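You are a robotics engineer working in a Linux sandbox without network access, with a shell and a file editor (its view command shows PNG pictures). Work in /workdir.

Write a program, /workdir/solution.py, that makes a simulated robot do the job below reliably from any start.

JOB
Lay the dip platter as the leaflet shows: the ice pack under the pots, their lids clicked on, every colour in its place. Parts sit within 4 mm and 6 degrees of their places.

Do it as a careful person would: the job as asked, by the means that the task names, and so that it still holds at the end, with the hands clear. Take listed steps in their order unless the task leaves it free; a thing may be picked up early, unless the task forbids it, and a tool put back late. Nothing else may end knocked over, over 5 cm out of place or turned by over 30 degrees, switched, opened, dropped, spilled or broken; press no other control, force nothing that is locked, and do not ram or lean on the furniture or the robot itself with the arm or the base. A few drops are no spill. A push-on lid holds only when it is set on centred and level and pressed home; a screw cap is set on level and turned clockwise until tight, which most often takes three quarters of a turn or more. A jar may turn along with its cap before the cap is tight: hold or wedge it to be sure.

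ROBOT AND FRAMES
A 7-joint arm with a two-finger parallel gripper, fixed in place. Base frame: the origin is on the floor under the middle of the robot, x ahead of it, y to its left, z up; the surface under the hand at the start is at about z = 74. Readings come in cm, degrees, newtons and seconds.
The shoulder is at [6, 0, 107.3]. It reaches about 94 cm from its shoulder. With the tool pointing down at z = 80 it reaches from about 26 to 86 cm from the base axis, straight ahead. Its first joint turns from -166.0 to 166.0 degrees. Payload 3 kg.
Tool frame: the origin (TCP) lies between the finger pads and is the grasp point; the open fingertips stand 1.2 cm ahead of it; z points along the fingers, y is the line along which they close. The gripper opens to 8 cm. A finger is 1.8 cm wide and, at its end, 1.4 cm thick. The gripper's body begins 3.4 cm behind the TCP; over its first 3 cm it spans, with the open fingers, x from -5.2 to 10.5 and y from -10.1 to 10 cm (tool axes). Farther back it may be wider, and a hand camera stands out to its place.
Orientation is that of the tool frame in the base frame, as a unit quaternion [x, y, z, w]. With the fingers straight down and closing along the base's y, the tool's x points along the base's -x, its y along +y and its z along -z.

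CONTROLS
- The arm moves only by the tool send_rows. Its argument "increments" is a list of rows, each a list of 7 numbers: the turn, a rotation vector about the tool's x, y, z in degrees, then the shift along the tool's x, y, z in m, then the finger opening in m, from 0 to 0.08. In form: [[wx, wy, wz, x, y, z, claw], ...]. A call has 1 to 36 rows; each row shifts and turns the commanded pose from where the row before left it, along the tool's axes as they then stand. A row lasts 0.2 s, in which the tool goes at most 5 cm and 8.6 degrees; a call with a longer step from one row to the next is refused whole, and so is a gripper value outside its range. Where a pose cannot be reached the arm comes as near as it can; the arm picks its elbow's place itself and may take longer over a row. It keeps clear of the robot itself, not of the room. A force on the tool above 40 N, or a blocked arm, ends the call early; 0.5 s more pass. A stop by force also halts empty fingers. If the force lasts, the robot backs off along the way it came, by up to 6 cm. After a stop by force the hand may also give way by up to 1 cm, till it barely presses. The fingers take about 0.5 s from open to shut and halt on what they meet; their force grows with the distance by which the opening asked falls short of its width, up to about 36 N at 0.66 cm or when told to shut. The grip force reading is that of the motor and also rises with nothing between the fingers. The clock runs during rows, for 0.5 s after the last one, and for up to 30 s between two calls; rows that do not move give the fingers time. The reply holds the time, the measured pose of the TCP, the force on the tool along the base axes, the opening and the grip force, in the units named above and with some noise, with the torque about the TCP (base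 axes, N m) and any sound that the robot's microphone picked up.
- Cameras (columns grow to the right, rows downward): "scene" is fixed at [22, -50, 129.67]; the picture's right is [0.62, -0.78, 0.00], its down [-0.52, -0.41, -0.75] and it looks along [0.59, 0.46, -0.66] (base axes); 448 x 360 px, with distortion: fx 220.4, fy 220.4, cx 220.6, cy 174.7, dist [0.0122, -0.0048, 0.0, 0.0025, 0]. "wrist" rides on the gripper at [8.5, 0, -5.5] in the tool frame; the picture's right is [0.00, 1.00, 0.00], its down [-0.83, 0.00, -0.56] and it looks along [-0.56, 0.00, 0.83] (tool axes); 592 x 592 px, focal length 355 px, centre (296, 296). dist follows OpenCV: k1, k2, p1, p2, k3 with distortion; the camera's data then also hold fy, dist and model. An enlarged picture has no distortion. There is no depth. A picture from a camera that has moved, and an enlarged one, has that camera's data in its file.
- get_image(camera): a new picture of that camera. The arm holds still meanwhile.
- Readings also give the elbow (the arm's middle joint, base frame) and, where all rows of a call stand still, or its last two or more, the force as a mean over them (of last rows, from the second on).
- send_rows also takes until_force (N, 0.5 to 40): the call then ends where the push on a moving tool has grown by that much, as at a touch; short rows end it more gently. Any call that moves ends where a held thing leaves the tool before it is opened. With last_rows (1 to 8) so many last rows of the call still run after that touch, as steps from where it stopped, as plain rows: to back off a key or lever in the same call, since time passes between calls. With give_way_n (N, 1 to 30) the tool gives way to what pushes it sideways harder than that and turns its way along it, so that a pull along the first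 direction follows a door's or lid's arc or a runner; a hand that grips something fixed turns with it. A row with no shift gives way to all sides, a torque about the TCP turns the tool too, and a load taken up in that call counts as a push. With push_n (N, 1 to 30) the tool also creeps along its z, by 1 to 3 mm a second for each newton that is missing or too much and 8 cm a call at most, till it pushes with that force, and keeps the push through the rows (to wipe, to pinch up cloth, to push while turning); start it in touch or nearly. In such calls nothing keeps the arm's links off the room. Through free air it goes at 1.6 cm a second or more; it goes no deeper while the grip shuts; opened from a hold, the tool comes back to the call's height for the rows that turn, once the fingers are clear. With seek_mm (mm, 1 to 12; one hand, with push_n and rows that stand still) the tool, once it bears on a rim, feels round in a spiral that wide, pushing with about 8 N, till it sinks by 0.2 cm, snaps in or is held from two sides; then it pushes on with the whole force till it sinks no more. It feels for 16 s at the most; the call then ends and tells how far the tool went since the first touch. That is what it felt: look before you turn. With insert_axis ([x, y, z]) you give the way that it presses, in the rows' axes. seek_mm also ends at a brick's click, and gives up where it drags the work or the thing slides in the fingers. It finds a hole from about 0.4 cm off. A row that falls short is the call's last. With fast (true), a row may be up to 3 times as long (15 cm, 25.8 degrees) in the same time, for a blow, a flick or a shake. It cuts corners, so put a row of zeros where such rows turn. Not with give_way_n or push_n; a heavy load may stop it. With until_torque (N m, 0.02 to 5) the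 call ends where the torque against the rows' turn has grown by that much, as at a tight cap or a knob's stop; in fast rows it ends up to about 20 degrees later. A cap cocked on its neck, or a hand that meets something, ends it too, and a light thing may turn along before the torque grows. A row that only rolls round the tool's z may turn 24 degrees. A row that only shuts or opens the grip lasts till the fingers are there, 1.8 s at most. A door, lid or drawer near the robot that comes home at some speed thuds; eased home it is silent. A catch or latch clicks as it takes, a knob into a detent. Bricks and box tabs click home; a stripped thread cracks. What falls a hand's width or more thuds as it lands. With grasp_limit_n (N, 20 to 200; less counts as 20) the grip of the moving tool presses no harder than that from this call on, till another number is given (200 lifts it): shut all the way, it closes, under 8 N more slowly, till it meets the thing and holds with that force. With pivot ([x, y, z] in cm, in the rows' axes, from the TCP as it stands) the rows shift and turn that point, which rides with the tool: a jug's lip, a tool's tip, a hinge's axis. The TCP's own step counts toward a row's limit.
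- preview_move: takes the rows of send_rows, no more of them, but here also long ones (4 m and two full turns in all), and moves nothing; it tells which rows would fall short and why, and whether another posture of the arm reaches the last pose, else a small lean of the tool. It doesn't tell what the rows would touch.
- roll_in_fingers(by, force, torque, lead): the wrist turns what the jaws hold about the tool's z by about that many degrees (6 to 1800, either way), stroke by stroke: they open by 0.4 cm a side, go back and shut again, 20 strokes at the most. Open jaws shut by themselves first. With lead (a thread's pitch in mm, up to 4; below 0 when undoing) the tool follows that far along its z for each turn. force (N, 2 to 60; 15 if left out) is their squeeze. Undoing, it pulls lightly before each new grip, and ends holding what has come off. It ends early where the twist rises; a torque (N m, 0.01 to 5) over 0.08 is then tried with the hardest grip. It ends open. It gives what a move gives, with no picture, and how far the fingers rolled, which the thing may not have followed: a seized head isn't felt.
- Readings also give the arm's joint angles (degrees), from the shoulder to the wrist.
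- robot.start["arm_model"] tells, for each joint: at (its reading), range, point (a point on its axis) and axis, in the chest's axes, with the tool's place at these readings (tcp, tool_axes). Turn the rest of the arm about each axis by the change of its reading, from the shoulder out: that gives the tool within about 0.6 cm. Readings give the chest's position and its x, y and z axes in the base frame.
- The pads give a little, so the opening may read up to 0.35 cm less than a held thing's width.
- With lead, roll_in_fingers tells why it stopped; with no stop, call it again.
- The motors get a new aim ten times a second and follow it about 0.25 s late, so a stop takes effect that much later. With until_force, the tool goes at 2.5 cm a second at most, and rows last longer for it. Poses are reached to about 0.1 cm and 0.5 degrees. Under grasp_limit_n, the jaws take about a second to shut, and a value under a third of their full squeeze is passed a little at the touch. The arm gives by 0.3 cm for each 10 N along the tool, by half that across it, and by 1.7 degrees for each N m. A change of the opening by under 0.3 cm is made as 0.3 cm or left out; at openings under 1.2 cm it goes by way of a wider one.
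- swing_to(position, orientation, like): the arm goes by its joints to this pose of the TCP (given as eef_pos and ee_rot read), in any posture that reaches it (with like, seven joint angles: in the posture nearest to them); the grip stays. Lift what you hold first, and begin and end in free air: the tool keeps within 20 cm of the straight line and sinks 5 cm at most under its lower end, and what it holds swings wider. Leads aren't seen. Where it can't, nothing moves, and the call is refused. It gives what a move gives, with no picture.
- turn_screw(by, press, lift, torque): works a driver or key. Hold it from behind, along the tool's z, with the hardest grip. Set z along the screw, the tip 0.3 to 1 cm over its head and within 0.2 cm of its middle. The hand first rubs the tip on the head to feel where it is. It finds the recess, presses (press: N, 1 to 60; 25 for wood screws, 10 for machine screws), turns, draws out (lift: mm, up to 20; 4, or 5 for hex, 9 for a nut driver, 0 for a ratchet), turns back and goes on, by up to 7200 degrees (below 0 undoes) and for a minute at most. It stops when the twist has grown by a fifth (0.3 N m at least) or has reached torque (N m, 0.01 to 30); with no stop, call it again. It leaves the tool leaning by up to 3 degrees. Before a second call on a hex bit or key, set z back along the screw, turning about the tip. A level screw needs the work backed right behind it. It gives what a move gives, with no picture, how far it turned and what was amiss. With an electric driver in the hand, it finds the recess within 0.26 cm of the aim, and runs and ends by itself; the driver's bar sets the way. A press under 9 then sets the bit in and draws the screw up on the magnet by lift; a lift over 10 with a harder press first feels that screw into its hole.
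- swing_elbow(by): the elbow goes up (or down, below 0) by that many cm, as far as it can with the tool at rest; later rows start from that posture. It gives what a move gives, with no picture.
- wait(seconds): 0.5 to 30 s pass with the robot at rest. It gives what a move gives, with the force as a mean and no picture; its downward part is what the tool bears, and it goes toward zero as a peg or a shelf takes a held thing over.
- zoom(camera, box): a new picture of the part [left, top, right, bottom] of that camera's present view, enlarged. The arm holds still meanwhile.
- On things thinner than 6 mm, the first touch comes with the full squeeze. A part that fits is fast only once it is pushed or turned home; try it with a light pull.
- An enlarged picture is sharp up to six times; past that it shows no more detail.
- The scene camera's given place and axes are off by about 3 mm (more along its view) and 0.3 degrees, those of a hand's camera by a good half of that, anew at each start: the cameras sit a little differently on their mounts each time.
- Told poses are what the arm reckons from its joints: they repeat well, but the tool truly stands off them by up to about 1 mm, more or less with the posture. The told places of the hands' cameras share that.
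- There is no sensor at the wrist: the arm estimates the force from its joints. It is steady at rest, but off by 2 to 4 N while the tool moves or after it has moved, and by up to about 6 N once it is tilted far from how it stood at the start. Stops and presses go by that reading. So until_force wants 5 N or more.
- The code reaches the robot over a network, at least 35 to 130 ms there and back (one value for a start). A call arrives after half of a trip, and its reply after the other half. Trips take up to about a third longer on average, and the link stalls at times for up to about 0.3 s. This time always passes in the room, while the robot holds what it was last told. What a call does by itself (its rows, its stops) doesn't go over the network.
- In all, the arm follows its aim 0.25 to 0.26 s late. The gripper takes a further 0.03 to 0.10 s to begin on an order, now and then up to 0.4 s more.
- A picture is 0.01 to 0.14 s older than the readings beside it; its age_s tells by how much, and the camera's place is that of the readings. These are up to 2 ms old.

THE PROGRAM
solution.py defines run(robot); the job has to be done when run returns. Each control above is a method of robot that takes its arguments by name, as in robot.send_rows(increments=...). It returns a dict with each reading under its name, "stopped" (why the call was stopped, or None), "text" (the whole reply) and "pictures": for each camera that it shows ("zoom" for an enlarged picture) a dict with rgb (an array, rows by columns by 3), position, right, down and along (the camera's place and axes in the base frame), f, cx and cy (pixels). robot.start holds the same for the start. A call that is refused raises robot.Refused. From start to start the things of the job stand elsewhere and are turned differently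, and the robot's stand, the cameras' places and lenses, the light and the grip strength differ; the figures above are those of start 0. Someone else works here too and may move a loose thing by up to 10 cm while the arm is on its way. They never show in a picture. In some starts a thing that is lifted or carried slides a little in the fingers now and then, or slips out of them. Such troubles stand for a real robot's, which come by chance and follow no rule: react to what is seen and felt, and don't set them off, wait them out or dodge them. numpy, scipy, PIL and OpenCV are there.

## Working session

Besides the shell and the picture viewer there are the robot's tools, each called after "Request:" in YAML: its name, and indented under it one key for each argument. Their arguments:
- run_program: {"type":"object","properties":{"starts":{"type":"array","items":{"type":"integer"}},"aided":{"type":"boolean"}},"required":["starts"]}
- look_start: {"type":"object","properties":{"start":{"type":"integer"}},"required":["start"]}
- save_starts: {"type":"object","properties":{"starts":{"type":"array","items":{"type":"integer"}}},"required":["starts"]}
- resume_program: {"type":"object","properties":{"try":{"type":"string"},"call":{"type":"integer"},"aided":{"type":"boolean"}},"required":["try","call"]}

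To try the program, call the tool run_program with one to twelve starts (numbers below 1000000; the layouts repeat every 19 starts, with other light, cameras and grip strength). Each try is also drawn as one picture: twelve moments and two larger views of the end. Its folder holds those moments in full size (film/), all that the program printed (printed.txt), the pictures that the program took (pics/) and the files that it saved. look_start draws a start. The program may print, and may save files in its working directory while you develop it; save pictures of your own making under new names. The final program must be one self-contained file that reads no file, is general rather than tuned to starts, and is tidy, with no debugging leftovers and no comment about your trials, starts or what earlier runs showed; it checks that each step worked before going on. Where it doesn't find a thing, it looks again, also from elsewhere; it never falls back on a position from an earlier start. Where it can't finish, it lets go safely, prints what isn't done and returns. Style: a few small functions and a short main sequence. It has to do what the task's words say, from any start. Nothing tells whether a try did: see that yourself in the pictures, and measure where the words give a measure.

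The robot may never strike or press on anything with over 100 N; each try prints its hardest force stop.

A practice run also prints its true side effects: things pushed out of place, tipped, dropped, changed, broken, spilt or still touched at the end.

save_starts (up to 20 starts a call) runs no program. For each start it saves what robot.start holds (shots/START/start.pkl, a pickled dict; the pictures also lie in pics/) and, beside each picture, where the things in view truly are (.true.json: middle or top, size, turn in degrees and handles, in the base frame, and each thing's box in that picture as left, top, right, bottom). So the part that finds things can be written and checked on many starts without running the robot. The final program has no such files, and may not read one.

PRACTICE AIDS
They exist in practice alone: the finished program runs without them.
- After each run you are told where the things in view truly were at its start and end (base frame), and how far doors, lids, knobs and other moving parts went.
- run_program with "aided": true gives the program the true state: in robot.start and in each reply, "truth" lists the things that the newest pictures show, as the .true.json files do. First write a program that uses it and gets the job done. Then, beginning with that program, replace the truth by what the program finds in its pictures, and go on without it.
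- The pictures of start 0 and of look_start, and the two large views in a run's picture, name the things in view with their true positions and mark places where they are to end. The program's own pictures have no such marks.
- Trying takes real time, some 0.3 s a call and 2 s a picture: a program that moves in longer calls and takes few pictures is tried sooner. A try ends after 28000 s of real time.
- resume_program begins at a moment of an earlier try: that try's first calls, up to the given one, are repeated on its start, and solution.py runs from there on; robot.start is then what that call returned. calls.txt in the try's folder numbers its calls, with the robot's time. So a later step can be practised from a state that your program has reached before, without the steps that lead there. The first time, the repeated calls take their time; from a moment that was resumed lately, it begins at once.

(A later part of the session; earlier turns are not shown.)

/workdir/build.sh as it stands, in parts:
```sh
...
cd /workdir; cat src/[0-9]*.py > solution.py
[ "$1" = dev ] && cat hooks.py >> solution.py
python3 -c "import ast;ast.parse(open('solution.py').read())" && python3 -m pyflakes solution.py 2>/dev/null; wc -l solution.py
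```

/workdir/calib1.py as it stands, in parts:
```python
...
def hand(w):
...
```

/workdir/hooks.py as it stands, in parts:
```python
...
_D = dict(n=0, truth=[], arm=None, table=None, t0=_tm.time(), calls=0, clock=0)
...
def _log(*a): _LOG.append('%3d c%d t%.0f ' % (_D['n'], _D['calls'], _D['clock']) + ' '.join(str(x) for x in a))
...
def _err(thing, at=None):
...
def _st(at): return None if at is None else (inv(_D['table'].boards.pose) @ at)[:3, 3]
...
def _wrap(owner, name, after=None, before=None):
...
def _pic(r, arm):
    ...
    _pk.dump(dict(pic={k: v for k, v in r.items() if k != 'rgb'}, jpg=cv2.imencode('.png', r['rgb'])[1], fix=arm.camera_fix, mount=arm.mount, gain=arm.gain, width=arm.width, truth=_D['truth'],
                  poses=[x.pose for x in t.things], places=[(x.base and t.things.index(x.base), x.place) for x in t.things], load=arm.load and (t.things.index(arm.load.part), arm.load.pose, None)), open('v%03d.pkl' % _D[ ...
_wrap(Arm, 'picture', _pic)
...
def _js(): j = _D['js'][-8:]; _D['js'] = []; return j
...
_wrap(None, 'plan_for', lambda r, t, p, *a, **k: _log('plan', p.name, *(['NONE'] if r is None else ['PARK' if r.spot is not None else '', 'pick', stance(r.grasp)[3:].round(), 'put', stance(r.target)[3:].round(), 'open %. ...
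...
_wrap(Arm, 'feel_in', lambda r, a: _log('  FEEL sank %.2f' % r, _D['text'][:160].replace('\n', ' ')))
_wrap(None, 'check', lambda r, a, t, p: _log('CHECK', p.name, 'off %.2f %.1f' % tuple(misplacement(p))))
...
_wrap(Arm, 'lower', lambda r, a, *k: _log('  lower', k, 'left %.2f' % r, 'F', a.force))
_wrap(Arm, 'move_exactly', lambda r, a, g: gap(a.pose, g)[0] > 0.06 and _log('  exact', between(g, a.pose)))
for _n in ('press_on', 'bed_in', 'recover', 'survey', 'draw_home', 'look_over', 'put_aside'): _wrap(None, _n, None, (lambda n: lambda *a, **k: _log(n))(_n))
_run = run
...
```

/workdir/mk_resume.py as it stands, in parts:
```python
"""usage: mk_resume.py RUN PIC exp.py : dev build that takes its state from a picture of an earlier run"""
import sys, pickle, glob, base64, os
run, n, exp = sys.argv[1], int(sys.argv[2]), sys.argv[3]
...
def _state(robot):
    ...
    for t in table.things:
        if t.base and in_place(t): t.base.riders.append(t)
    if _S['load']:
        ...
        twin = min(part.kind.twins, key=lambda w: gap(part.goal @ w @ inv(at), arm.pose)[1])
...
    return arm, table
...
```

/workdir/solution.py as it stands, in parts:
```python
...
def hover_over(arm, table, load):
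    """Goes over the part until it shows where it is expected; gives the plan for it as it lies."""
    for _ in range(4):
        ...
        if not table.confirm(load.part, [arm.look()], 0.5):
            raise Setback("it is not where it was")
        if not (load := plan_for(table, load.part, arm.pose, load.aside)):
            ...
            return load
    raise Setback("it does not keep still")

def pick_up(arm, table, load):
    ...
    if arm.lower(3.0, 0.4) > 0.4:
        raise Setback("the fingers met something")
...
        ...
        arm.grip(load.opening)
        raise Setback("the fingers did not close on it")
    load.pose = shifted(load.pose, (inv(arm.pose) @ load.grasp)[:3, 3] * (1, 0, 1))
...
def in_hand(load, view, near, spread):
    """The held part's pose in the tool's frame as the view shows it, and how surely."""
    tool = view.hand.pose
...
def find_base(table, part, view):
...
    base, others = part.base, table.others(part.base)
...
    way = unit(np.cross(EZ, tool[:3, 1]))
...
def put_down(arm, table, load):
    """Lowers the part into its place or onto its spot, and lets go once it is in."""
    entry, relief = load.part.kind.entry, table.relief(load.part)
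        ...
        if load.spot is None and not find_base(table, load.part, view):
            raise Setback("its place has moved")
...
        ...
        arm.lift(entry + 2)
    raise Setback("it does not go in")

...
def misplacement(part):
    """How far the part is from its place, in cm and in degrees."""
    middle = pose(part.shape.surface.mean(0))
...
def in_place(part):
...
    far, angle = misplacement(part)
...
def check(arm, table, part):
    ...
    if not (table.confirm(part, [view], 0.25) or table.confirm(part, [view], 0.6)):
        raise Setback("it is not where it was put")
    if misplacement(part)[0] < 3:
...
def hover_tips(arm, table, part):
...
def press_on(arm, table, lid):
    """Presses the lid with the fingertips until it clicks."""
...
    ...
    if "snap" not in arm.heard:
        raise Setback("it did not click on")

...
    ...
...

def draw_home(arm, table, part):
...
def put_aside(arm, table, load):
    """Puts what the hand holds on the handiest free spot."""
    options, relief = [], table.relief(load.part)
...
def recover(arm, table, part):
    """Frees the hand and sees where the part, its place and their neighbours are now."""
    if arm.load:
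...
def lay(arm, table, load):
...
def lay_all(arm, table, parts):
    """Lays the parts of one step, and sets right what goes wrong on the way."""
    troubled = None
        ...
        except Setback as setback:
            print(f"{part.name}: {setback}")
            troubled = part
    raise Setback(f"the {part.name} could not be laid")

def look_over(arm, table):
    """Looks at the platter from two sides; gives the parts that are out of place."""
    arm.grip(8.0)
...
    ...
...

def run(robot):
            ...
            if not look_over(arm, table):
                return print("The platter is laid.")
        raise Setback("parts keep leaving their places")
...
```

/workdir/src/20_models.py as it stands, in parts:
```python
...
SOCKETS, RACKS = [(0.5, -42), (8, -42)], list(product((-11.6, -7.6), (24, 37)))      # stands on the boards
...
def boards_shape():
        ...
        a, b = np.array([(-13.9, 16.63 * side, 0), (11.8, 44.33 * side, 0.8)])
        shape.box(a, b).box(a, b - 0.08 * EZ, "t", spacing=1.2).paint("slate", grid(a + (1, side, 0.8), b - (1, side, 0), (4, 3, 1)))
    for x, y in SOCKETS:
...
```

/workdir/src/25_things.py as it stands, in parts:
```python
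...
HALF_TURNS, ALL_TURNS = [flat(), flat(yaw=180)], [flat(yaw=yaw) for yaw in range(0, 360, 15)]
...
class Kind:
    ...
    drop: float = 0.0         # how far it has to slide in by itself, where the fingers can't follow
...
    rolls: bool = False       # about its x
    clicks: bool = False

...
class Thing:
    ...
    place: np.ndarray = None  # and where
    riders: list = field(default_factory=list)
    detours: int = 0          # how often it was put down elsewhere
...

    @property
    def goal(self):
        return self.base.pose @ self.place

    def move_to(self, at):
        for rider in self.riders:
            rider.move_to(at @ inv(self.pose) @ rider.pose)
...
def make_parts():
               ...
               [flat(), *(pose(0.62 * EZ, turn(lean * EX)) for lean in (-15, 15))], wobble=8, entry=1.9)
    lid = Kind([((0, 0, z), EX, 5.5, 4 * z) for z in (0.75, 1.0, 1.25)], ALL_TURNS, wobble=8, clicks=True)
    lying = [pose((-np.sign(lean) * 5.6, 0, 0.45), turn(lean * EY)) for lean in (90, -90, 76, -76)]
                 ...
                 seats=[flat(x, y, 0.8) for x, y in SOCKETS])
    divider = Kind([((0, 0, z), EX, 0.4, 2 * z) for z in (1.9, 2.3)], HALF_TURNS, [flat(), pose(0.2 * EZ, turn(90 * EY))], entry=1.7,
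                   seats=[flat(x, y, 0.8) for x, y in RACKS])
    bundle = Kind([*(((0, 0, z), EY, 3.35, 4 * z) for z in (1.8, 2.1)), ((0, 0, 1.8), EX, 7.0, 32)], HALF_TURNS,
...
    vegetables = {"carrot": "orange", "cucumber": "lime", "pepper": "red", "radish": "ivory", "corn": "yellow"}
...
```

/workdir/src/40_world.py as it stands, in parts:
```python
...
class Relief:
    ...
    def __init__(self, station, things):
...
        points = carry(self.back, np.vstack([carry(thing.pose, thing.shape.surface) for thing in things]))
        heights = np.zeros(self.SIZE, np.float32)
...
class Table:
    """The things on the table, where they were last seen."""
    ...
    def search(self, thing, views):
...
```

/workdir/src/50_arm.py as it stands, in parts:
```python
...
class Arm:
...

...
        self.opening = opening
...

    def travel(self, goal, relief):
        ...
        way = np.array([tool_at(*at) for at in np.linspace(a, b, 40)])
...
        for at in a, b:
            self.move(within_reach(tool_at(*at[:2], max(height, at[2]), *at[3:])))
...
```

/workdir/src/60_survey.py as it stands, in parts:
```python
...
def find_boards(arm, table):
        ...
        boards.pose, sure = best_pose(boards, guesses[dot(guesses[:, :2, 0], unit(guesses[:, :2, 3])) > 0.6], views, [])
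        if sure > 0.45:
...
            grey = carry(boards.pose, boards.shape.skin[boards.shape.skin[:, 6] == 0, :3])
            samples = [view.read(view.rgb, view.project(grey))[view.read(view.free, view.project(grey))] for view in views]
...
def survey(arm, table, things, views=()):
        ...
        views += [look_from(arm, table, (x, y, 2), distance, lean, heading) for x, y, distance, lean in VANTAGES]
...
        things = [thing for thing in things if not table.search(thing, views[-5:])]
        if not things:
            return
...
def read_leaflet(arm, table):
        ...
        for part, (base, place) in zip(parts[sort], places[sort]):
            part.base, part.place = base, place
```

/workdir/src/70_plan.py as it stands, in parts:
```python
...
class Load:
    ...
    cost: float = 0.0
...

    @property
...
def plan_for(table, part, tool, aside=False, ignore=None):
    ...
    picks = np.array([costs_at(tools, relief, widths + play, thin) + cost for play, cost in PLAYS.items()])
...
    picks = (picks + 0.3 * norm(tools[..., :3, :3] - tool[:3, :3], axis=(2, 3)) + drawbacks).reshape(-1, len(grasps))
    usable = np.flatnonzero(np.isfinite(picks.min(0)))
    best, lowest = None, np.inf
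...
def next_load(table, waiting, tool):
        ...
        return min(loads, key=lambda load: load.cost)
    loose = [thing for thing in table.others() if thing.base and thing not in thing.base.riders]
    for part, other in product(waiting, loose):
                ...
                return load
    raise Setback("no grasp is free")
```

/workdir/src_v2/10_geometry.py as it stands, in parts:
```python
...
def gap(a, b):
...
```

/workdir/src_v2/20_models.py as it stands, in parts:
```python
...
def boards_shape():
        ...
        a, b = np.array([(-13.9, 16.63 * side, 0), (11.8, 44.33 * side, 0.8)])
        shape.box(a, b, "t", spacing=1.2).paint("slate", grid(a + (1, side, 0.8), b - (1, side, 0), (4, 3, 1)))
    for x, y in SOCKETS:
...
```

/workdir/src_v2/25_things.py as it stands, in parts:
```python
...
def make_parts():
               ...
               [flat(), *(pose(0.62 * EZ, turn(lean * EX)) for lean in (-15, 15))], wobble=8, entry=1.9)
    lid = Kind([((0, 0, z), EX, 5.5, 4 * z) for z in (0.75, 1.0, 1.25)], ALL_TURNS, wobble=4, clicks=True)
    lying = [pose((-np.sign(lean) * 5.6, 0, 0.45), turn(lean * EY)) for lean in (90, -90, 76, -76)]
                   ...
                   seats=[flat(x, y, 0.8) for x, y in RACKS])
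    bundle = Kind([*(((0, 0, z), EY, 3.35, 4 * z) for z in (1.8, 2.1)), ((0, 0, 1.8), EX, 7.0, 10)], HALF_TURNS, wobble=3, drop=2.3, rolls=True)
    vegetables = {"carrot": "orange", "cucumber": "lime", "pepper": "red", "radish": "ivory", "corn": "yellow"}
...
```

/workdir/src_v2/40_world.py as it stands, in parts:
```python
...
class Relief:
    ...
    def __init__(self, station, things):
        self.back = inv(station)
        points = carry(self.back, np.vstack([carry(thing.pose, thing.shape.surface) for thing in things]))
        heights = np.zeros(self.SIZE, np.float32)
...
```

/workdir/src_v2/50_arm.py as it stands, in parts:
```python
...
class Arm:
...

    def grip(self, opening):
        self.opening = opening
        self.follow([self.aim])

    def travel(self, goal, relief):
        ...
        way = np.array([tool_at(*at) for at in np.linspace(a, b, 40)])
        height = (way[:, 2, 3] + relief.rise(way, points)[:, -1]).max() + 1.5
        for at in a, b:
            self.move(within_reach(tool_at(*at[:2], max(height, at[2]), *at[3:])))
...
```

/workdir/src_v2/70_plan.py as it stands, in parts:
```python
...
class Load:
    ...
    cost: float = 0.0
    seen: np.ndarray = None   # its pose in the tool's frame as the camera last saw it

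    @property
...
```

```bash
cd /workdir && cp -r src src_v2 && cat > ed.py <<'EOF'
exec(open('sub.py').read())
sub('src/20_models.py',
 ('shape.box(a, b, "t", spacing=1.2).paint("slate"', 'shape.box(a, b).box(a, b - 0.08 * EZ, "t", spacing=1.2).paint("slate"'))
sub('src/25_things.py',
 ('''    rolls: bool = False       # about its x
''', '''    squeeze: float = 32.0     # how hard it is gripped, in newtons
    rolls: bool = False       # about its x
'''),
 ('''    detours: int = 0          # how often it was put down elsewhere
''', '''    detours: int = 0          # how often it was put down elsewhere
    misses: list = field(default_factory=list)      # the grasps that failed
'''),
 ('ALL_TURNS, wobble=4, clicks=True)', 'ALL_TURNS, wobble=8, clicks=True)'),
 ('''    divider = Kind([((0, 0, z), EX, 0.4, 2 * z) for z in (1.9, 2.3)], HALF_TURNS, [flat(), pose(0.2 * EZ, turn(90 * EY))], entry=1.7,
                   seats=[flat(x, y, 0.8) for x, y in RACKS])
''', '''    divider = Kind([((0, 0, z), EX, 0.4, 2 * z) for z in (1.9, 2.3)], HALF_TURNS, [flat(), pose(0.2 * EZ, turn(90 * EY))], entry=1.7,
                   seats=[flat(x, y, 0.8) for x, y in RACKS])
'''),
 ('((0, 0, 1.8), EX, 7.0, 10)], HALF_TURNS, wobble=3, drop=2.3, rolls=True)', '((0, 0, 1.8), EX, 7.0, 32)], HALF_TURNS,\n                  wobble=3, drop=2.3, squeeze=20, rolls=True)'))
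sub('src/40_world.py',
 ('''        self.back = inv(station)
''', '''        self.back, self.ground = inv(station), station[2, 3]
'''))
sub('src/50_arm.py',
 ('''    def grip(self, opening):
        self.opening = opening
        self.follow([self.aim])
''', '''    def grip(self, opening, **options):
        self.opening = opening
        self.follow([self.aim], **options)
'''),
 ('''        height = (way[:, 2, 3] + relief.rise(way, points)[:, -1]).max() + 1.5
''', '''        height = max((way[:, 2, 3] + relief.rise(way, points)[:, -1]).max() + 1.5, relief.ground + 6.5 - (way[:, 2, :3] @ points.T).min())
'''))
sub('src/60_survey.py',
 ('''        if sure > 0.45:
''', '''        if sure > 0.45:
            boards.pose = flat(*boards.pose[:3, 3], yaw_of(boards.pose))
'''),
 ('''        things = [thing for thing in things if not table.search(thing, views[-5:])]
''', '''        table.boards.pose, _ = fit(table.boards, views[-4:], table.others(table.boards), (0.5, 0.5, 0.3, 0.01, 0.01, 0.6))
        things = [thing for thing in things if not table.search(thing, views[-5:])]
'''))
sub('src/70_plan.py',
 ('''    seen: np.ndarray = None   # its pose in the tool's frame as the camera last saw it
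''', '''    view: View = None         # how it looked in the fingers at that pose
'''),
 ('''    picks = (picks + 0.3 * norm(tools[..., :3, :3] - tool[:3, :3], axis=(2, 3)) + drawbacks).reshape(-1, len(grasps))
''', '''    picks += sum(8 * np.exp(-norm(tools - miss, axis=(2, 3)) ** 2) for miss in part.misses)
    picks = (picks + 0.3 * norm(tools[..., :3, :3] - tool[:3, :3], axis=(2, 3)) + drawbacks).reshape(-1, len(grasps))
'''))
EOF
python3 ed.py && cat > src/80_job.py <<'EOF'


# ---------------------------------------------------------------- taking a part

HOVER = 7.0                                   # how far over its work the hand stops to look
SLIDE = np.array([0.35, 0.04, 0.3, 1, 5, 1])  # how a part may shift and turn in the fingers


def hover_over(arm, table, load):
    """Goes over the part until it shows where it is expected; gives the plan for it as it lies."""
    for _ in range(4):
        over = shifted(load.grasp, HOVER * EZ)
        arm.opening = max(load.opening, 4.0)
        arm.travel(within_reach(over), table.relief())
        if not table.confirm(load.part, [arm.look()], 0.5):
            raise Setback("it is not where it was")
        if not (load := plan_for(table, load.part, arm.pose, load.aside)):
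            raise Setback("no grasp is free")
        if (gap(over, shifted(load.grasp, HOVER * EZ)) < (2.0, 20)).all():
            return load
    raise Setback("it does not keep still")


def pick_up(arm, table, load):
    part, arm.opening = load.part, load.opening
    part.misses.append(load.grasp)
    arm.move_exactly(shifted(load.grasp, 3.0 * EZ))
    if arm.lower(3.0, 0.4) > 0.4:
        raise Setback("the fingers met something")
    arm.grip(0.0, grasp_limit_n=part.kind.squeeze)
    if not 0.75 * load.width - 0.1 < arm.width < load.width + 0.35:
        arm.grip(load.opening)
        raise Setback("the fingers did not close on it")
    load.pose = shifted(load.pose, (inv(arm.pose) @ load.grasp)[:3, 3] * (1, 0, 1))
    load.view = arm.look()
    if part in part.base.riders:
        part.base.riders.remove(part)
    arm.load, arm.heard = load, ""
    arm.lift(part.kind.entry + 1)


def in_hand(load, view, near, spread):
    """The held part's pose in the tool's frame as the view shows it, and how surely."""
    tool = view.hand.pose
    at, share = fit(Thing(load.part.name, load.part.shape, tool @ near), [view], [], spread, tool)
    return inv(tool) @ at, share


def follow_slide(load, view):
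    """Notes it if the part has slid in the fingers: each of the two pictures has to speak clearly for its own pose."""
    views = load.view, view
    old, new = (in_hand(load, view, load.pose, SLIDE)[0] for view in views)
    leads = [in_hand(load, view, new, SLIDE / 100)[1] - in_hand(load, view, old, SLIDE / 100)[1] for view in views]
    if min(-leads[0], leads[1]) > 0.16:
        load.pose, load.view = new @ inv(old) @ load.pose, view
    load.part.pose = view.hand.pose @ load.pose


# ---------------------------------------------------------------- putting it down

def find_base(table, part, view):
    """Sees where exactly the thing is that the part belongs in or on; False if it should show and does not."""
    base, others = part.base, table.others(part.base)
    if edges_in_view(view, base, [view.hand, *others])[-1] < 0.15:
        return True
    at, share = fit(base, [view], others, (0.2, 0.2, 0.01 if part.kind.clicks else 0.08, 0.01, 0.01, 0.5))
    if share > table.SURE:
        base.move_to(at)
    return share > table.SURE


def hook_on(arm, lid, tool):
    """Brings a lid down tilted, draws its low side against the pot and levels it, so that it cannot catch on the rim."""
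    way = unit(np.cross(EZ, tool[:3, 1]))
    low = pose(lid.goal[:3, 3] + 2.4 * way)

    def tilted(angle, by=0):
        return shifted(nudged(low, np.r_[0, 0, 0, angle * np.cross(EZ, way)]) @ inv(low) @ tool, by)

    arm.move_exactly(tilted(10, 0.3 * way + 1.3 * EZ))
    arm.lower(1.1, 0.2)
    arm.follow([shifted(arm.aim, -slide * way) for slide in (0.2, 0.4, 0.55)], until_force=6)
    arm.follow([tilted(angle, (arm.aim - tilted(10))[:3, 3]) for angle in (8, 6, 4, 2, 0)], until_force=6)
    arm.follow([shifted(tool, (arm.aim - tool)[2, 3] * EZ)], until_force=6)


def go_in(arm, load, tool, seats):
    """Lowers the held part to this pose of the tool; tells whether it got there."""
    kind = load.part.kind
    if kind.clicks and load.spot is None:
        hook_on(arm, load.part, tool)
        return arm.lower(max(arm.pose[2, 3] - tool[2, 3], 0) + 0.1, 0.2) < 0.6
    arm.move_exactly(shifted(tool, (kind.entry + 0.6) * EZ))
    if arm.lower(kind.entry + 0.6 + 0.1 * seats) < 0.45 * kind.entry:
        return True
    if seats:
        arm.feel_in()
    follow_slide(load, arm.look())
    return ((load.part.pose - load.target @ load.pose)[2, 3] < 0.45 * kind.entry and gap(arm.pose, load.target)[1] < 6)


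def put_down(arm, table, load):
    """Lowers the part into its place or onto its spot, and lets go once it is in."""
    entry, relief = load.part.kind.entry, table.relief(load.part)

    def lowest():
        rise = max(0, relief.rise(load.target[None], hand_points(load.width + 0.6))[0, 1] + 0.05)
        return shifted(load.target, rise * EZ), rise == 0

    for _ in range(3):
        arm.travel(within_reach(shifted(lowest()[0], (entry + 4.5) * EZ)), relief)
        view = arm.look()
        follow_slide(load, view)
        if load.spot is None and not find_base(table, load.part, view):
            raise Setback("its place has moved")
        if go_in(arm, load, *lowest()):
            return let_go(arm, table, load)
        arm.lift(entry + 2)
    raise Setback("it does not go in")


def let_go(arm, table, load):
    arm.load, part = None, load.part
    arm.grip(min(load.width + 0.6, 8.0))
    if load.spot is None:
        part.move_to(part.goal)
    else:
        part.move_to(table.at_rest(part, load.target @ load.pose)[0])
        part.detours += 1
    arm.lift(HOVER)


def misplacement(part):
    """How far the part is from its place, in cm and in degrees."""
    middle = pose(part.shape.surface.mean(0))
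    far, angle = gap(part.pose @ middle, part.goal @ middle)
    return far, np.degrees(norm(part.pose[:3, 2] - part.goal[:3, 2])) if len(part.kind.twins) in (1, len(ALL_TURNS)) else angle


def in_place(part):
    """A part that rolls has room to lie off its place; the others are held there once they are in."""
    far, angle = misplacement(part)
    return far < (0.28 if part.kind.rolls else 0.5) and angle < 5


def check(arm, table, part):
    view = arm.look()
    if not (table.confirm(part, [view], 0.25) or table.confirm(part, [view], 0.6)):
        raise Setback("it is not where it was put")
    if misplacement(part)[0] < 3:
        find_base(table, part, view)


# ---------------------------------------------------------------- pressing it home

def top_of(part, at):
    """The point on top of the part's middle, if it lay at this pose."""
    points = carry(at, part.shape.surface)
    return np.append(points.mean(0)[:2], points[:, 2].max())


def hover_tips(arm, table, part):
    """Brings the nearly shut fingertips over the part; gives the tool's axes."""
    tools = np.array([tool_at(*top_of(part, part.pose) + 1.2 * EZ, yaw_of(part.pose) + heading) for heading in range(0, 360, 15)])
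    tool = tools[np.argmin(costs_at(tools, table.relief(part), 1.0) + 0.3 * norm(tools - arm.pose, axis=(1, 2)))]
    arm.opening = 1.0
    arm.travel(shifted(tool, HOVER * EZ), table.relief())
    return tool[:3, :3]


def touch(arm, point, axes, early=0.8):
    """Sets the fingertips on the point, going gently from so far over it."""
    arm.move_exactly(pose(point + (1.2 + early) * EZ, axes))
    arm.lower(early + 0.8, 0.2)


def rub(arm, stops, force):
    """Draws the fingertips through these offsets while they press down."""
    corners = np.vstack([np.zeros(3), stops, stops[-1]])
    shifts = [shift for a, b in zip(corners, corners[1:]) for shift in np.linspace(a, b, 5)[1:]]
    arm.follow([shifted(arm.aim, shift) for shift in shifts], push_n=force)
    arm.aim = arm.pose


def press_on(arm, table, lid):
    """Presses the lid with the fingertips until it clicks."""
    axes, idle = hover_tips(arm, table, lid), arm.force[2]
    touch(arm, top_of(lid, lid.pose), axes)
    for _ in range(10):
        if "snap" in arm.heard or arm.force[2] - idle > 29:
            break
        arm.follow([shifted(arm.aim, -0.25 * EZ)])
    arm.lift(HOVER)
    if "snap" not in arm.heard:
        raise Setback("it did not click on")


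def bed_in(arm, table, pack):
    """Rubs the ice pack to and fro, so that it falls off any ledge and ends in the middle of its bed."""
    axes, top = hover_tips(arm, table, pack), top_of(pack, pack.goal)
    touch(arm, top, axes, 2.5)
    rub(arm, np.array([(0, 0.6, 0), (0, -0.6, 0), (0, -0.3, 0), (0.6, -0.3, 0), (-0.6, -0.3, 0), (-0.3, -0.3, 0)]) @ pack.goal[:3, :3].T, 7)
    high = arm.pose[2, 3] - 1.2 - top[2]
    arm.lift(HOVER)
    if high > 0.25:
        raise Setback("it does not lie flat")


def draw_home(arm, table, part):
    """Draws a bundle that lies loose in its lane to the middle, with the fingertips on top of it."""
    axes = hover_tips(arm, table, part)
    check(arm, table, part)
    if not in_place(part):
        spots = part.shape.surface.mean(0) + np.outer((0, -2.4, 2.4), EX)
        strokes = (carry(part.goal, spots) - carry(part.pose, spots)) * (1, 1, 0)
        k = np.argmax(norm(strokes, axis=1) - (0, 0.12, 0.12))
        stroke = strokes[k] + part.pose[:3, 1] * (strokes[k] @ part.pose[:3, 1])
        touch(arm, top_of(part, part.pose) + part.pose[:3, 0] * (spots[k] - spots[0])[0] - stroke / 4, axes)
        rub(arm, [stroke], 4)
        arm.lift(HOVER)
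        part.pose = part.goal
        check(arm, table, part)


# ---------------------------------------------------------------- the job

def put_aside(arm, table, load):
    """Puts what the hand holds on the handiest free spot."""
    options, relief = [], table.relief(load.part)
    for spot, turns, slack, cost in spots_for(table, load.part):
        costs = cost + costs_at(spot @ turns @ inv(load.pose), relief, load.width + 0.6, slack)
        options.append((costs.min(), spot, turns[costs.argmin()]))
    _, load.spot, load.twin = min(options, key=lambda option: option[0])
    put_down(arm, table, load)


def recover(arm, table, part):
    """Frees the hand and sees where the part, its place and their neighbours are now."""
    if arm.load:
        put_aside(arm, table, arm.load)
    arm.grip(min(arm.width + 0.4, 8.0))
    arm.lift(HOVER)
    point = carry(inv(table.boards.pose), top_of(part, part.pose)) * (1, 1, 0) + 2 * EZ
    arm.opening = 8.0
    views = [look_from(arm, table, point, 26, -10, heading) for heading in (-40, 40)]
    if not (table.confirm(part, views) or table.search(part, views)):
        survey(arm, table, [part])
    gone = table.refresh(views) + table.refresh([look_from(arm, table, (0, 0, 2), 30, -12)])
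    if gone:
        with suppress(Setback):
            survey(arm, table, gone)


def lay(arm, table, load):
    """Carries out the plan, and sees that the part is home."""
    load, part = hover_over(arm, table, load), load.part
    pick_up(arm, table, load)
    put_down(arm, table, load)
    if load.spot is None and part in table.parts["ice"]:
        bed_in(arm, table, part)
    check(arm, table, part)
    if in_place(part) and part.kind.clicks:
        press_on(arm, table, part)


def lay_all(arm, table, parts):
    """Lays the parts of one step, and sets right what goes wrong on the way."""
    troubled = None
    for _ in range(3 * len(parts) + 8):
        part = troubled
        try:
            if troubled:
                recover(arm, table, troubled)
            waiting = [part for part in parts if not in_place(part) or part is troubled and part.kind.clicks]
            for part in parts:
                if part not in waiting + part.base.riders:
                    part.base.riders.append(part)
            if not waiting:
                return
            part, troubled = min(waiting, key=lambda part: misplacement(part)[0]), None
            if part.kind.rolls and misplacement(part)[0] < 1.6:
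                draw_home(arm, table, part)
            else:
                load = next_load(table, waiting, arm.pose)
                part = load.part
                lay(arm, table, load)
        except Setback as setback:
            print(f"{part.name}: {setback}")
            troubled = part
    raise Setback(f"the {part.name} could not be laid")


def look_over(arm, table):
    """Looks at the platter from two sides; gives the parts that are out of place."""
    arm.grip(8.0)
    middle = carry(inv(table.boards.pose), table.platter.pose[:3, 3] + 3 * EZ)
    gone = table.refresh([look_from(arm, table, middle + (0, y, 0), 24, -20) for y in (6, -6)])
    if gone:
        with suppress(Setback):
            survey(arm, table, gone)
    return [part for part in sum(table.parts.values(), []) if not in_place(part)]


def give_up(arm, table, reason):
    """Sets down what the hand holds, takes the hand clear and tells what is left to do."""
    with suppress(Setback, arm.robot.Refused):
        if arm.load:
            put_aside(arm, table, arm.load)
    with suppress(Setback, arm.robot.Refused):
        if arm.load:
            arm.lower(arm.pose[2, 3] - table.boards.pose[2, 3])
        arm.load = None
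        arm.grip(min(arm.width + 1, 8.0))
        arm.lift(HOVER)
    left = [part.name for part in sum(table.parts.values(), []) if not (part.base and part in part.base.riders)]
    print(f"Not finished: {reason}. Not laid: {', '.join(left)}.")


def run(robot):
    arm, table = Arm(robot), Table()
    try:
        views = find_boards(arm, table)
        survey(arm, table, table.things[1:], views[1:2])
        read_leaflet(arm, table)
        for _ in range(3):
            for parts in table.parts.values():
                lay_all(arm, table, parts)
            if not look_over(arm, table):
                return print("The platter is laid.")
        raise Setback("parts keep leaving their places")
    except (Setback, robot.Refused) as reason:
        give_up(arm, table, reason)
EOF
cat > ed.py <<'EOF'
exec(open('sub.py').read())
sub('hooks.py',
 ("arm.load.pose, arm.load.seen))", "arm.load.pose, None))"),
 ("_wrap(None, 'in_hand', lambda r, l, v, near, s: _log('  inhand q %.2f' % r[1], between(near, r[0]), 'w', _D['arm'].width, 'nominal', _err(l.part, v.hand.pose @ l.pose)))",
  "_wrap(None, 'in_hand', lambda r, *a: _D['js'].append(round(float(r[1]), 2)))\n_wrap(None, 'follow_slide', lambda r, l, v: _log('  inhand', _js()[-6:], 'SLID %s' % between(_D['was'], l.pose) if l.view is v else '', 'w', _D['arm'].width, _err(l.part)), lambda l, v: _D.update(was=l.pose))\n_wrap(None, 'fit', lambda r, *a: _D.update(q=r[1]))\n_wrap(None, 'go_in', lambda r, a, l, *k: _log('  go_in', r, 'dz %.2f' % (a.pose - k[0])[2, 3]))\n_wrap(None, 'rub', lambda r, a, s, f: _log('  rub', np.array(s)[-1], _st(a.pose), a.force))"),
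 ("_wrap(None, 'aim_again', lambda r, a, t, l: _log('  aim', _err(l.part), '| base', _st(l.part.base.pose), _err(l.part.base)))",
  "_wrap(None, 'find_base', lambda r, t, p, v: _log('  base', r, 'q %.2f' % _D['q'], 'vis %.2f' % edges_in_view(v, p.base, [v.hand, *t.others(p.base)])[-1], _st(p.base.pose), _err(p.base)))"),
 ("'press_on', 'recover',", "'press_on', 'bed_in', 'recover',"))
sub('mk_resume.py', ("arm.load = Load(part, at, arm.width, arm.width + 1, twin, seen=seen); arm.opening = 0.0", "arm.load = Load(part, at, arm.width, arm.width + 1, twin); arm.opening = 0.0; arm.load.view = arm.look()"))
EOF
python3 ed.py; ./build.sh dev
```

```text
1453 solution.py
```

```bash
cd /workdir && cat > ed.py <<'EOF'
exec(open('sub.py').read())
s=open('src/80_job.py').read()
a=s.index('def lay(arm, table, load)'); b=s.index('def look_over')
s=s[:a]+'''def carry_over(arm, table, load):
    load = hover_over(arm, table, load)
    pick_up(arm, table, load)
    put_down(arm, table, load)
    check(arm, table, load.part)


def bring_home(arm, table, part):
    """Does what is left to do for a part that lies in its place, or nearly."""
    if part.kind.clicks:
        press_on(arm, table, part)
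    elif part.kind.drop and not part.kind.rolls:
        bed_in(arm, table, part)
    elif not in_place(part):
        draw_home(arm, table, part)
    part.laid = in_place(part)


def lay_all(arm, table, parts):
    """Lays the parts of one step, and sets right what goes wrong on the way."""
    troubled = None
    for _ in range(4 * len(parts) + 10):
        try:
            if part := troubled:
                recover(arm, table, part)
            waiting = [part for part in parts if not (part.laid and in_place(part))]
            if not waiting:
                return
            part = min(waiting, key=lambda part: misplacement(part)[0])
            if misplacement(part)[0] < 1.6 if part.kind.drop else in_place(part) and not (part is troubled and part.kind.clicks):
                bring_home(arm, table, part)
            else:
                load = next_load(table, waiting, arm.pose)
                part = load.part
                carry_over(arm, table, load)
            troubled = None
        except Setback as setback:
            print(f"{part.name}: {setback}")
            troubled = part
    raise Setback(f"the {part.name} could not be laid")


'''+s[b:]
open('src/80_job.py','w').write(s)
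sub('src/80_job.py',
 ('''    if part in part.base.riders:
        part.base.riders.remove(part)
    arm.load, arm.heard = load, ""
''','''    arm.load, arm.heard, part.laid = load, "", False
'''),
 ('''    return far < (0.28 if part.kind.rolls else 0.5) and angle < 5
''','''    room = 0.6 if part.kind.rolls else 2 if part.laid else 1
    return far < 0.48 * room and angle < 5 * max(room, 1)
'''),
 ('''    high = arm.pose[2, 3] - 1.2 - top[2]
    arm.lift(HOVER)
    if high > 0.25:
        raise Setback("it does not lie flat")
''','''    high = arm.pose[2, 3] - 1.2 - top[2]
    arm.lift(HOVER)
    if high > 0.25:
        raise Setback("it does not lie flat")
    check(arm, table, pack)
'''),
 ("if not (part.base and part in part.base.riders)]", "if not part.laid]"))
sub('src/25_things.py',
 ('''    riders: list = field(default_factory=list)
''','''    laid: bool = False        # whether it has been put there
    fitting: list = field(default_factory=list)     # the parts that belong in or on it
'''),
 ('''    def move_to(self, at):
''','''    @property
    def riders(self):
        return [part for part in self.fitting if part.laid]

    def move_to(self, at):
'''))
sub('src/60_survey.py', ('''            part.base, part.place = base, place
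''','''            part.base, part.place = base, place
            base.fitting.append(part)
'''))
sub('src/70_plan.py', ("if thing.base and thing not in thing.base.riders]", "if thing.base and not thing.laid]"))
sub('mk_resume.py', ("        if t.base and in_place(t): t.base.riders.append(t)", "        if t.base: t.base.fitting.append(t); t.laid = bool(in_place(t))"))
EOF
python3 ed.py; grep -n "riders" src/*.py t_plan.py t_far.py | cut -c1-170; ./build.sh dev
```

```text
src/25_things.py:41:    def riders(self):
src/25_things.py:45:        for rider in self.riders:
src/40_world.py:95:        others = self.others(thing, *thing.riders)
t_plan.py:16:            if ld.spot is None: waiting.remove(part); part.base.riders.append(part)
1462 solution.py
```

Request:
run_program:
  starts: [46,40,48,39]
  aided: true

```text
start 46: the program ran to its end; ended at 934 s after 628 calls; force stops 1, the hardest at 40 N; side effects: none; picture: runs/020_start46/film.png
truly, at the start (base frame, cm): bamboo platter middle [47.8, 55.6, 76.4], turned -45.0 degrees; ice pack middle [25.2, 76.2, 75.7], turned -45.0 degrees; pot holder middle [31.5, 82.4, 77.2], turned -45.0 degrees; blue dip pot middle [69.2, 47.4, 77.4], turned -39.0 degrees; green dip pot middle [73.1, 41.3, 77.4], turned -45.0 degrees; red dip pot middle [81.8, 40.3, 77.1], turned -38.0 degrees; dip spoon middle [83.2, 31.5, 80.4], turned -45.0 degrees; dip spoon middle [77.9, 26.2, 80.4], turned -45.0 degrees; white divider middle [16.3, 76.4, 76.2], turned -45.0 degrees; white divider middle [25.5, 67.2, 76.2], turned -45.0 degrees; white divider middle [13.4, 73.5, 76.2], turned -45.0 degrees; white divider middle [22.6, 64.3, 76.2], turned -45.0 degrees; carrot bundle middle [62.7, 27.4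, 76.5], turned -45.0 degrees; cucumber bundle middle [66.4, 19.9, 76.5], turned 43.0 degrees; red pepper bundle middle [58.8, 31.3, 76.5], turned -45.0 degrees; white radish bundle middle [54.9, 35.1, 76.5], turned -45.0 degrees
truly, at the end (base frame, cm): bamboo platter middle [47.8, 55.6, 76.4], turned -45.0 degrees; ice pack middle [51.4, 58.8, 75.7], turned -45.0 degrees; pot holder middle [51.3, 59.2, 79.4], turned -45.0 degrees; blue dip pot middle [51.2, 59.2, 79.2], turned -7.0 degrees; green dip pot middle [45.1, 65.5, 79.2], turned -5.0 degrees; red dip pot middle [57.4, 53.1, 79.2], turned 131.0 degrees; dip spoon middle [54.4, 56.0, 82.2], turned -45.0 degrees; dip spoon middle [48.3, 62.2, 82.2], turned -45.0 degrees; white divider middle [50.1, 46.7, 76.2], turned -135.0 degrees; white divider middle [38.8, 57.9, 76.2], turned -135.0 degrees; white divider middle [46.5, 50.6, 76.2], turned -135.0 degrees; white divider middle [42.6, 54.1, 76.2], turned -135.0 degrees; carrot bundle middle [37.1, 59.9, 76.5], turned -45.0 degrees; cucumber bundle middle [40.7, 55.9, 76.5], turned 135.0 degrees; red pepper bundle middle [44.4, 52.2, 76.5], turned -45.0 degrees; white radish bundle middle [48.5, 48.6, 76.5], turned -45.0 degrees
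The platter is laid.
pics 102 calls 628 real 888

start 40: the program ran to its end; ended at 967 s after 619 calls; force stops 1, the hardest at 40 N; side effects: none; picture: runs/020_start40/film.png
truly, at the start (base frame, cm): bamboo platter middle [68.1, 10.5, 76.4], turned -90.0 degrees; ice pack middle [66.7, 41.0, 75.7], turned -90.0 degrees; pot holder middle [75.5, 41.0, 77.2], turned -90.0 degrees; blue dip pot middle [75.9, -10.0, 77.4], turned -90.0 degrees; green dip pot middle [75.9, -17.5, 77.4], turned -90.0 degrees; red dip pot middle [75.9, -25.0, 77.4], turned -90.0 degrees; dip spoon middle [76.1, -31.5, 80.4], turned -90.0 degrees; dip spoon middle [68.6, -31.5, 80.4], turned -90.0 degrees; white divider middle [60.5, 47.5, 76.2], turned -90.0 degrees; white divider middle [60.5, 34.5, 76.2], turned -90.0 degrees; white divider middle [56.5, 47.5, 76.2], turned -90.0 degrees; white divider middle [56.5, 34.5, 76.2], turned -90.0 degrees; carrot bundle middle [49.4, -29.8, 75.7], turned -168.0 degrees; cucumber bundle middle [58.9, -32.9, 76.5], turned 6.0 degrees; red pepper bundle middle [58.7, -14.5, 76.5], turned -90.0 degrees; white radish bundle middle [58.7, -9.0, 76.5], turned -90.0 degrees
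truly, at the end (base frame, cm): bamboo platter middle [68.1, 10.5, 76.4], turned -90.0 degrees; ice pack middle [73.2, 10.3, 75.7], turned -89.0 degrees; pot holder middle [73.1, 10.7, 79.4], turned -90.0 degrees; blue dip pot middle [73.3, 10.6, 79.2], turned -82.0 degrees; green dip pot middle [73.0, 19.4, 79.2], turned -79.0 degrees; red dip pot middle [73.1, 1.7, 79.2], turned 50.0 degrees; dip spoon middle [73.1, 6.1, 82.2], turned -90.0 degrees; dip spoon middle [73.1, 15.2, 82.2], turned -90.0 degrees; white divider middle [63.6, 7.9, 76.2], turned -180.0 degrees; white divider middle [63.6, 2.6, 76.2], turned -180.0 degrees; white divider middle [63.6, 18.5, 76.2], turned -180.0 degrees; white divider middle [63.4, 13.2, 76.2], turned -180.0 degrees; carrot bundle middle [63.5, 21.2, 76.5], turned -90.0 degrees; cucumber bundle middle [63.4, 15.8, 76.5], turned 90.0 degrees; red pepper bundle middle [63.4, 10.6, 76.5], turned -90.0 degrees; white radish bundle middle [63.5, 5.2, 76.5], turned 90.0 degrees
radish bundle: it slipped out of the fingers
The platter is laid.
pics 100 calls 619 real 946

start 48: the program ran to its end; ended at 605 s after 322 calls; force stops 0; side effects: none; picture: runs/020_start48/film.png
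truly, at the start (base frame, cm): bamboo platter middle [51.3, 52.0, 76.4], turned -45.0 degrees; ice pack middle [28.8, 72.6, 75.7], turned -45.0 degrees; pot holder middle [35.0, 78.8, 77.2], turned -45.0 degrees; blue dip pot middle [71.3, 43.1, 77.4], turned -45.0 degrees; green dip pot middle [76.7, 37.8, 77.4], turned -45.0 degrees; red dip pot middle [86.1, 35.5, 77.2], turned -136.0 degrees; dip spoon middle [86.7, 28.0, 80.4], turned -45.0 degrees; dip spoon middle [81.4, 22.7, 80.4], turned -45.0 degrees; white divider middle [19.8, 72.8, 76.2], turned -45.0 degrees; white divider middle [29.0, 63.6, 76.2], turned -45.0 degrees; white divider middle [17.0, 70.0, 76.2], turned -45.0 degrees; white divider middle [26.2, 60.8, 76.2], turned -45.0 degrees; carrot bundle middle [67.0, 20.8, 76.5], turned -143.0 degrees; cucumber bundle middle [57.7, 17.0, 75.7], turned -148.0 degrees; red pepper bundle middle [62.4, 27.7, 76.5], turned -45.0 degrees; white radish bundle middle [58.5, 31.6, 76.5], turned -45.0 degrees
truly, at the end (base frame, cm): bamboo platter middle [51.3, 52.0, 76.4], turned -45.0 degrees; ice pack middle [28.8, 72.8, 75.7], turned -43.0 degrees; pot holder middle [35.0, 78.8, 77.2], turned -45.0 degrees; blue dip pot middle [71.3, 43.1, 77.4], turned -45.0 degrees; green dip pot middle [76.7, 37.8, 77.4], turned -45.0 degrees; red dip pot middle [86.1, 35.5, 77.2], turned -136.0 degrees; dip spoon middle [86.7, 28.0, 80.4], turned -45.0 degrees; dip spoon middle [81.4, 22.7, 80.4], turned -45.0 degrees; white divider middle [19.8, 72.8, 76.2], turned -45.0 degrees; white divider middle [29.0, 63.6, 76.2], turned -45.0 degrees; white divider middle [17.0, 70.0, 76.2], turned -45.0 degrees; white divider middle [26.2, 60.8, 76.2], turned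 -45.0 degrees; carrot bundle middle [67.0, 20.8, 76.5], turned -143.0 degrees; cucumber bundle middle [57.7, 17.0, 75.7], turned -148.0 degrees; red pepper bundle middle [62.4, 27.7, 76.5], turned -45.0 degrees; white radish bundle middle [58.5, 31.6, 76.5], turned -45.0 degrees
ice pack: it slipped out of the fingers
ice pack: it is not where it was
ice pack: it is not where it was
ice pack: it is not where it was
ice pack: it is not where it was
ice pack: it is not where it was
ice pack: it is not where it was
ice pack: it is not where it was
ice pack: the fingers did not close on it
ice pack: the fingers did not close on it
ice pack: the fingers did not close on it
ice pack: the fingers did not close on it
ice pack: the fingers did not close on it
ice pack: the fingers did not close on it
Not finished: the ice pack could not be laid. Not laid: ice pack, pot holder, red pot, blue pot, green pot, lid, lid, lid, spoon, spoon, divider, divider, divider, divider, corn bundle, radish bundle, pepper bundle, cucumber bundle, carrot bundle.
pics 64 calls 322 real 463

start 39: the program ran to its end; ended at 3011 s after 2094 calls; force stops 1, the hardest at 48 N; side effects: none; picture: runs/020_start39/film.png
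truly, at the start (base frame, cm): bamboo platter middle [68.1, 5.5, 76.4], turned -90.0 degrees; ice pack middle [66.7, 36.0, 75.7], turned -90.0 degrees; pot holder middle [75.5, 36.0, 77.2], turned -90.0 degrees; blue dip pot middle [75.8, -13.0, 77.4], turned -176.0 degrees; green dip pot middle [75.8, -20.6, 77.4], turned -91.0 degrees; red dip pot middle [75.9, -30.0, 77.4], turned -90.0 degrees; dip spoon middle [76.1, -36.5, 80.4], turned -90.0 degrees; dip spoon middle [68.6, -36.5, 80.4], turned -90.0 degrees; white divider middle [60.5, 42.5, 76.2], turned -90.0 degrees; white divider middle [60.5, 29.5, 76.2], turned -90.0 degrees; white divider middle [56.5, 42.5, 76.2], turned -90.0 degrees; white divider middle [56.5, 29.5, 76.2], turned -90.0 degrees; carrot bundle middle [57.5, -37.1, 76.5], turned 22.0 degrees; cucumber bundle middle [39.8, -28.3, 75.7], turned -15.0 degrees; red pepper bundle middle [60.7, -24.9, 76.5], turned 2.0 degrees; white radish bundle middle [58.7, -14.0, 76.5], turned -90.0 degrees
truly, at the end (base frame, cm): bamboo platter middle [68.2, 5.5, 76.4], turned -90.0 degrees; ice pack middle [72.9, 5.2, 75.7], turned -90.0 degrees; pot holder middle [73.3, 5.4, 79.4], turned -90.0 degrees; blue dip pot middle [73.2, 5.4, 79.2], turned -47.0 degrees; green dip pot middle [73.4, 14.3, 79.2], turned -93.0 degrees; red dip pot middle [73.3, -3.4, 79.2], turned -80.0 degrees; dip spoon middle [73.3, 1.0, 82.2], turned -90.0 degrees; dip spoon middle [73.3, 9.7, 82.2], turned -90.0 degrees; white divider middle [63.5, -2.3, 76.2], turned 180.0 degrees; white divider middle [63.5, 8.4, 77.0], turned -177.0 degrees; white divider middle [63.5, 2.9, 76.2], turned 180.0 degrees; white divider middle [63.5, 13.5, 76.2], turned 180.0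 degrees; carrot bundle middle [63.4, 16.0, 76.5], turned 90.0 degrees; cucumber bundle middle [42.4, 26.6, 75.7], turned -60.0 degrees; red pepper bundle middle [47.7, 14.5, 75.7], turned 105.0 degrees; white radish bundle middle [63.5, 0.2, 76.6], turned -90.0 degrees
lid: it is not where it was put
pepper bundle: it is not where it was
pepper bundle: it does not go in
pepper bundle: it does not go in
pepper bundle: it does not go in
pepper bundle: it does not go in
cucumber bundle: it does not go in
cucumber bundle: it does not go in
cucumber bundle: it does not go in
cucumber bundle: it does not go in
cucumber bundle: it does not go in
pepper bundle: it does not go in
pepper bundle: it does not go in
pepper bundle: it does not go in
pepper bundle: it does not go in
cucumber bundle: it does not go in
cucumber bundle: it does not go in
pepper bundle: it does not go in
pepper bundle: it does not go in
pepper bundle: it does not go in
pepper bundle: it does not go in
cucumber bundle: it does not go in
pepper bundle: it does not go in
pepper bundle: it does not go in
Not finished: the corn bundle could not be laid. Not laid: corn bundle, pepper bundle, cucumber bundle.
pics 356 calls 2094 real 3006
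```

```bash
cd /workdir; for r in 46 40 39; do echo == $r; grep -n -A7 "bed_in" runs/020_start$r/log.txt | cut -c1-170 | head -9; grep -n -B3 -A2 "40 N\|too high\|above" runs/020_start$r/log.txt | cut -c1-170 | head -12; done; grep -h "send_rows" runs/020_start4[06]/log.txt | awk '{$1=$2=$3="";print}' | cut -c1-40 | sort | uniq -c | sort -rn | head -20
```

```text
== 46
36: 12 c53 t107 bed_in
37- 12 c57 t118     send_rows stopped in row 14: the force on the tool changed b None F [0.6, -1.7, 0.0] w 0.96 [4.97 0.09 3.84]
38- 12 c57 t118   lower (3.3, 0.2) left 0.91 F [ 0.6 -1.7  0. ]
39- 12 c58 t123     send_rows stopped in row 22: the force on the tool passed it None F [0.3, -0.9, 0.6] w 0.96 [ 4.74 -0.19  3.85]
40- 12 c58 t123   rub [ 0.   -0.42 -0.  ] [ 4.74 -0.19  3.85] [ 0.3 -0.9  0.6]
41- 13 c61 t127 confirm ice pack True [0.79, 0.73, 0.65, 0.7] [ 4.86 -0.19  0.73] ERR [ 0.15  0.11 -0.11] yaw 0.1 tilt 0/0 off 0.34 0.1
42- 13 c61 t127   base True q 0.74 vis 0.44 [ 0.03  0.02 -0.05] ERR [-0.01  0.03 -0.09] yaw 0.1 tilt 0/0
43- 13 c61 t127 CHECK ice pack off 0.27 0.0
== 40
37: 12 c55 t111 bed_in
38- 12 c61 t125     send_rows stopped in row 16: the force on the tool changed b None F [0.9, 0.4, 0.8] w 0.96 [5.01 0.02 3.9 ]
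39- 12 c61 t125   lower (3.3, 0.2) left 0.95 F [0.9 0.4 0.8]
40- 12 c62 t128     send_rows stopped in row 10: the force on the tool passed it None F [1.2, 0.1, 0.5] w 0.96 [ 5.11 -0.32  3.91]
41- 12 c62 t128   rub [-0.3 -0.3 -0. ] [ 5.11 -0.32  3.91] [1.2 0.1 0.5]
42- 13 c65 t131 confirm ice pack True [0.79, 0.72, 0.69, 0.66] [ 5.1  -0.28  0.8 ] ERR [ 0.06 -0.03 -0.04] yaw 0.2 tilt 0/0 off 0.28 1.1
43- 13 c65 t131   base True q 0.78 vis 0.44 [ 0.02 -0.02 -0.  ] ERR [-0.02  0.03 -0.05] yaw 0.1 tilt 0/0
44- 13 c65 t131 CHECK ice pack off 0.27 1.1
== 39
35: 12 c53 t106 bed_in
36- 12 c59 t120     send_rows stopped in row 15: the force on the tool changed b None F [-0.3, 0.2, 0.0] w 0.96 [4.93 0.07 3.94]
37- 12 c59 t120   lower (3.3, 0.2) left 0.94 F [-0.3  0.2  0. ]
38- 12 c60 t126   rub [-0.3 -0.3  0. ] [ 4.59 -0.31  3.91] [-3.5 -1.4  7. ]
39- 13 c63 t130 confirm ice pack True [0.79, 0.7, 0.6, 0.6] [ 4.84 -0.25  0.79] ERR [ 0.03  0.22 -0.18] yaw 0.3 tilt 0/0 off 0.26 0.0
40- 13 c63 t130   base True q 0.74 vis 0.41 [ 0.02 -0.04  0.03] ERR [-0.08  0.13 -0.15] yaw 0.2 tilt 0/0
41- 13 c63 t130 CHECK ice pack off 0.29 0.1
42- 13 c63 t130 plan pot holder  pick [ 0.  0. -0.] put [0. 0. 0.] open 2.8
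      7    send_rows stopped in row 7: the force
      6    send_rows stopped in row 10: the forc
      3    send_rows stopped in row 8: the force
      3    send_rows stopped in row 6: the force
      3    send_rows stopped in row 2: it sank a
      1    send_rows stopped in row 4: the held 
      1    send_rows stopped in row 3: the force
      1    send_rows stopped in row 2: the force
      1    send_rows stopped in row 22: the forc
      1    send_rows stopped in row 19: the forc
      1    send_rows stopped in row 16: the forc
      1    send_rows stopped in row 14: the forc
      1    send_rows stopped in row 11: the forc
      1    send_rows None snap F [-4.2, -4.7, 23
      1    send_rows None snap F [-3.6, -2.8, 15
      1    send_rows None snap F [-3.4, -0.9, 18
      1    send_rows None snap F [-3.4, -0.4, 16
      1    send_rows None snap F [-1.9, -0.8, 17
      1    send_rows None snap F [-1.8, -3.8, 15
```

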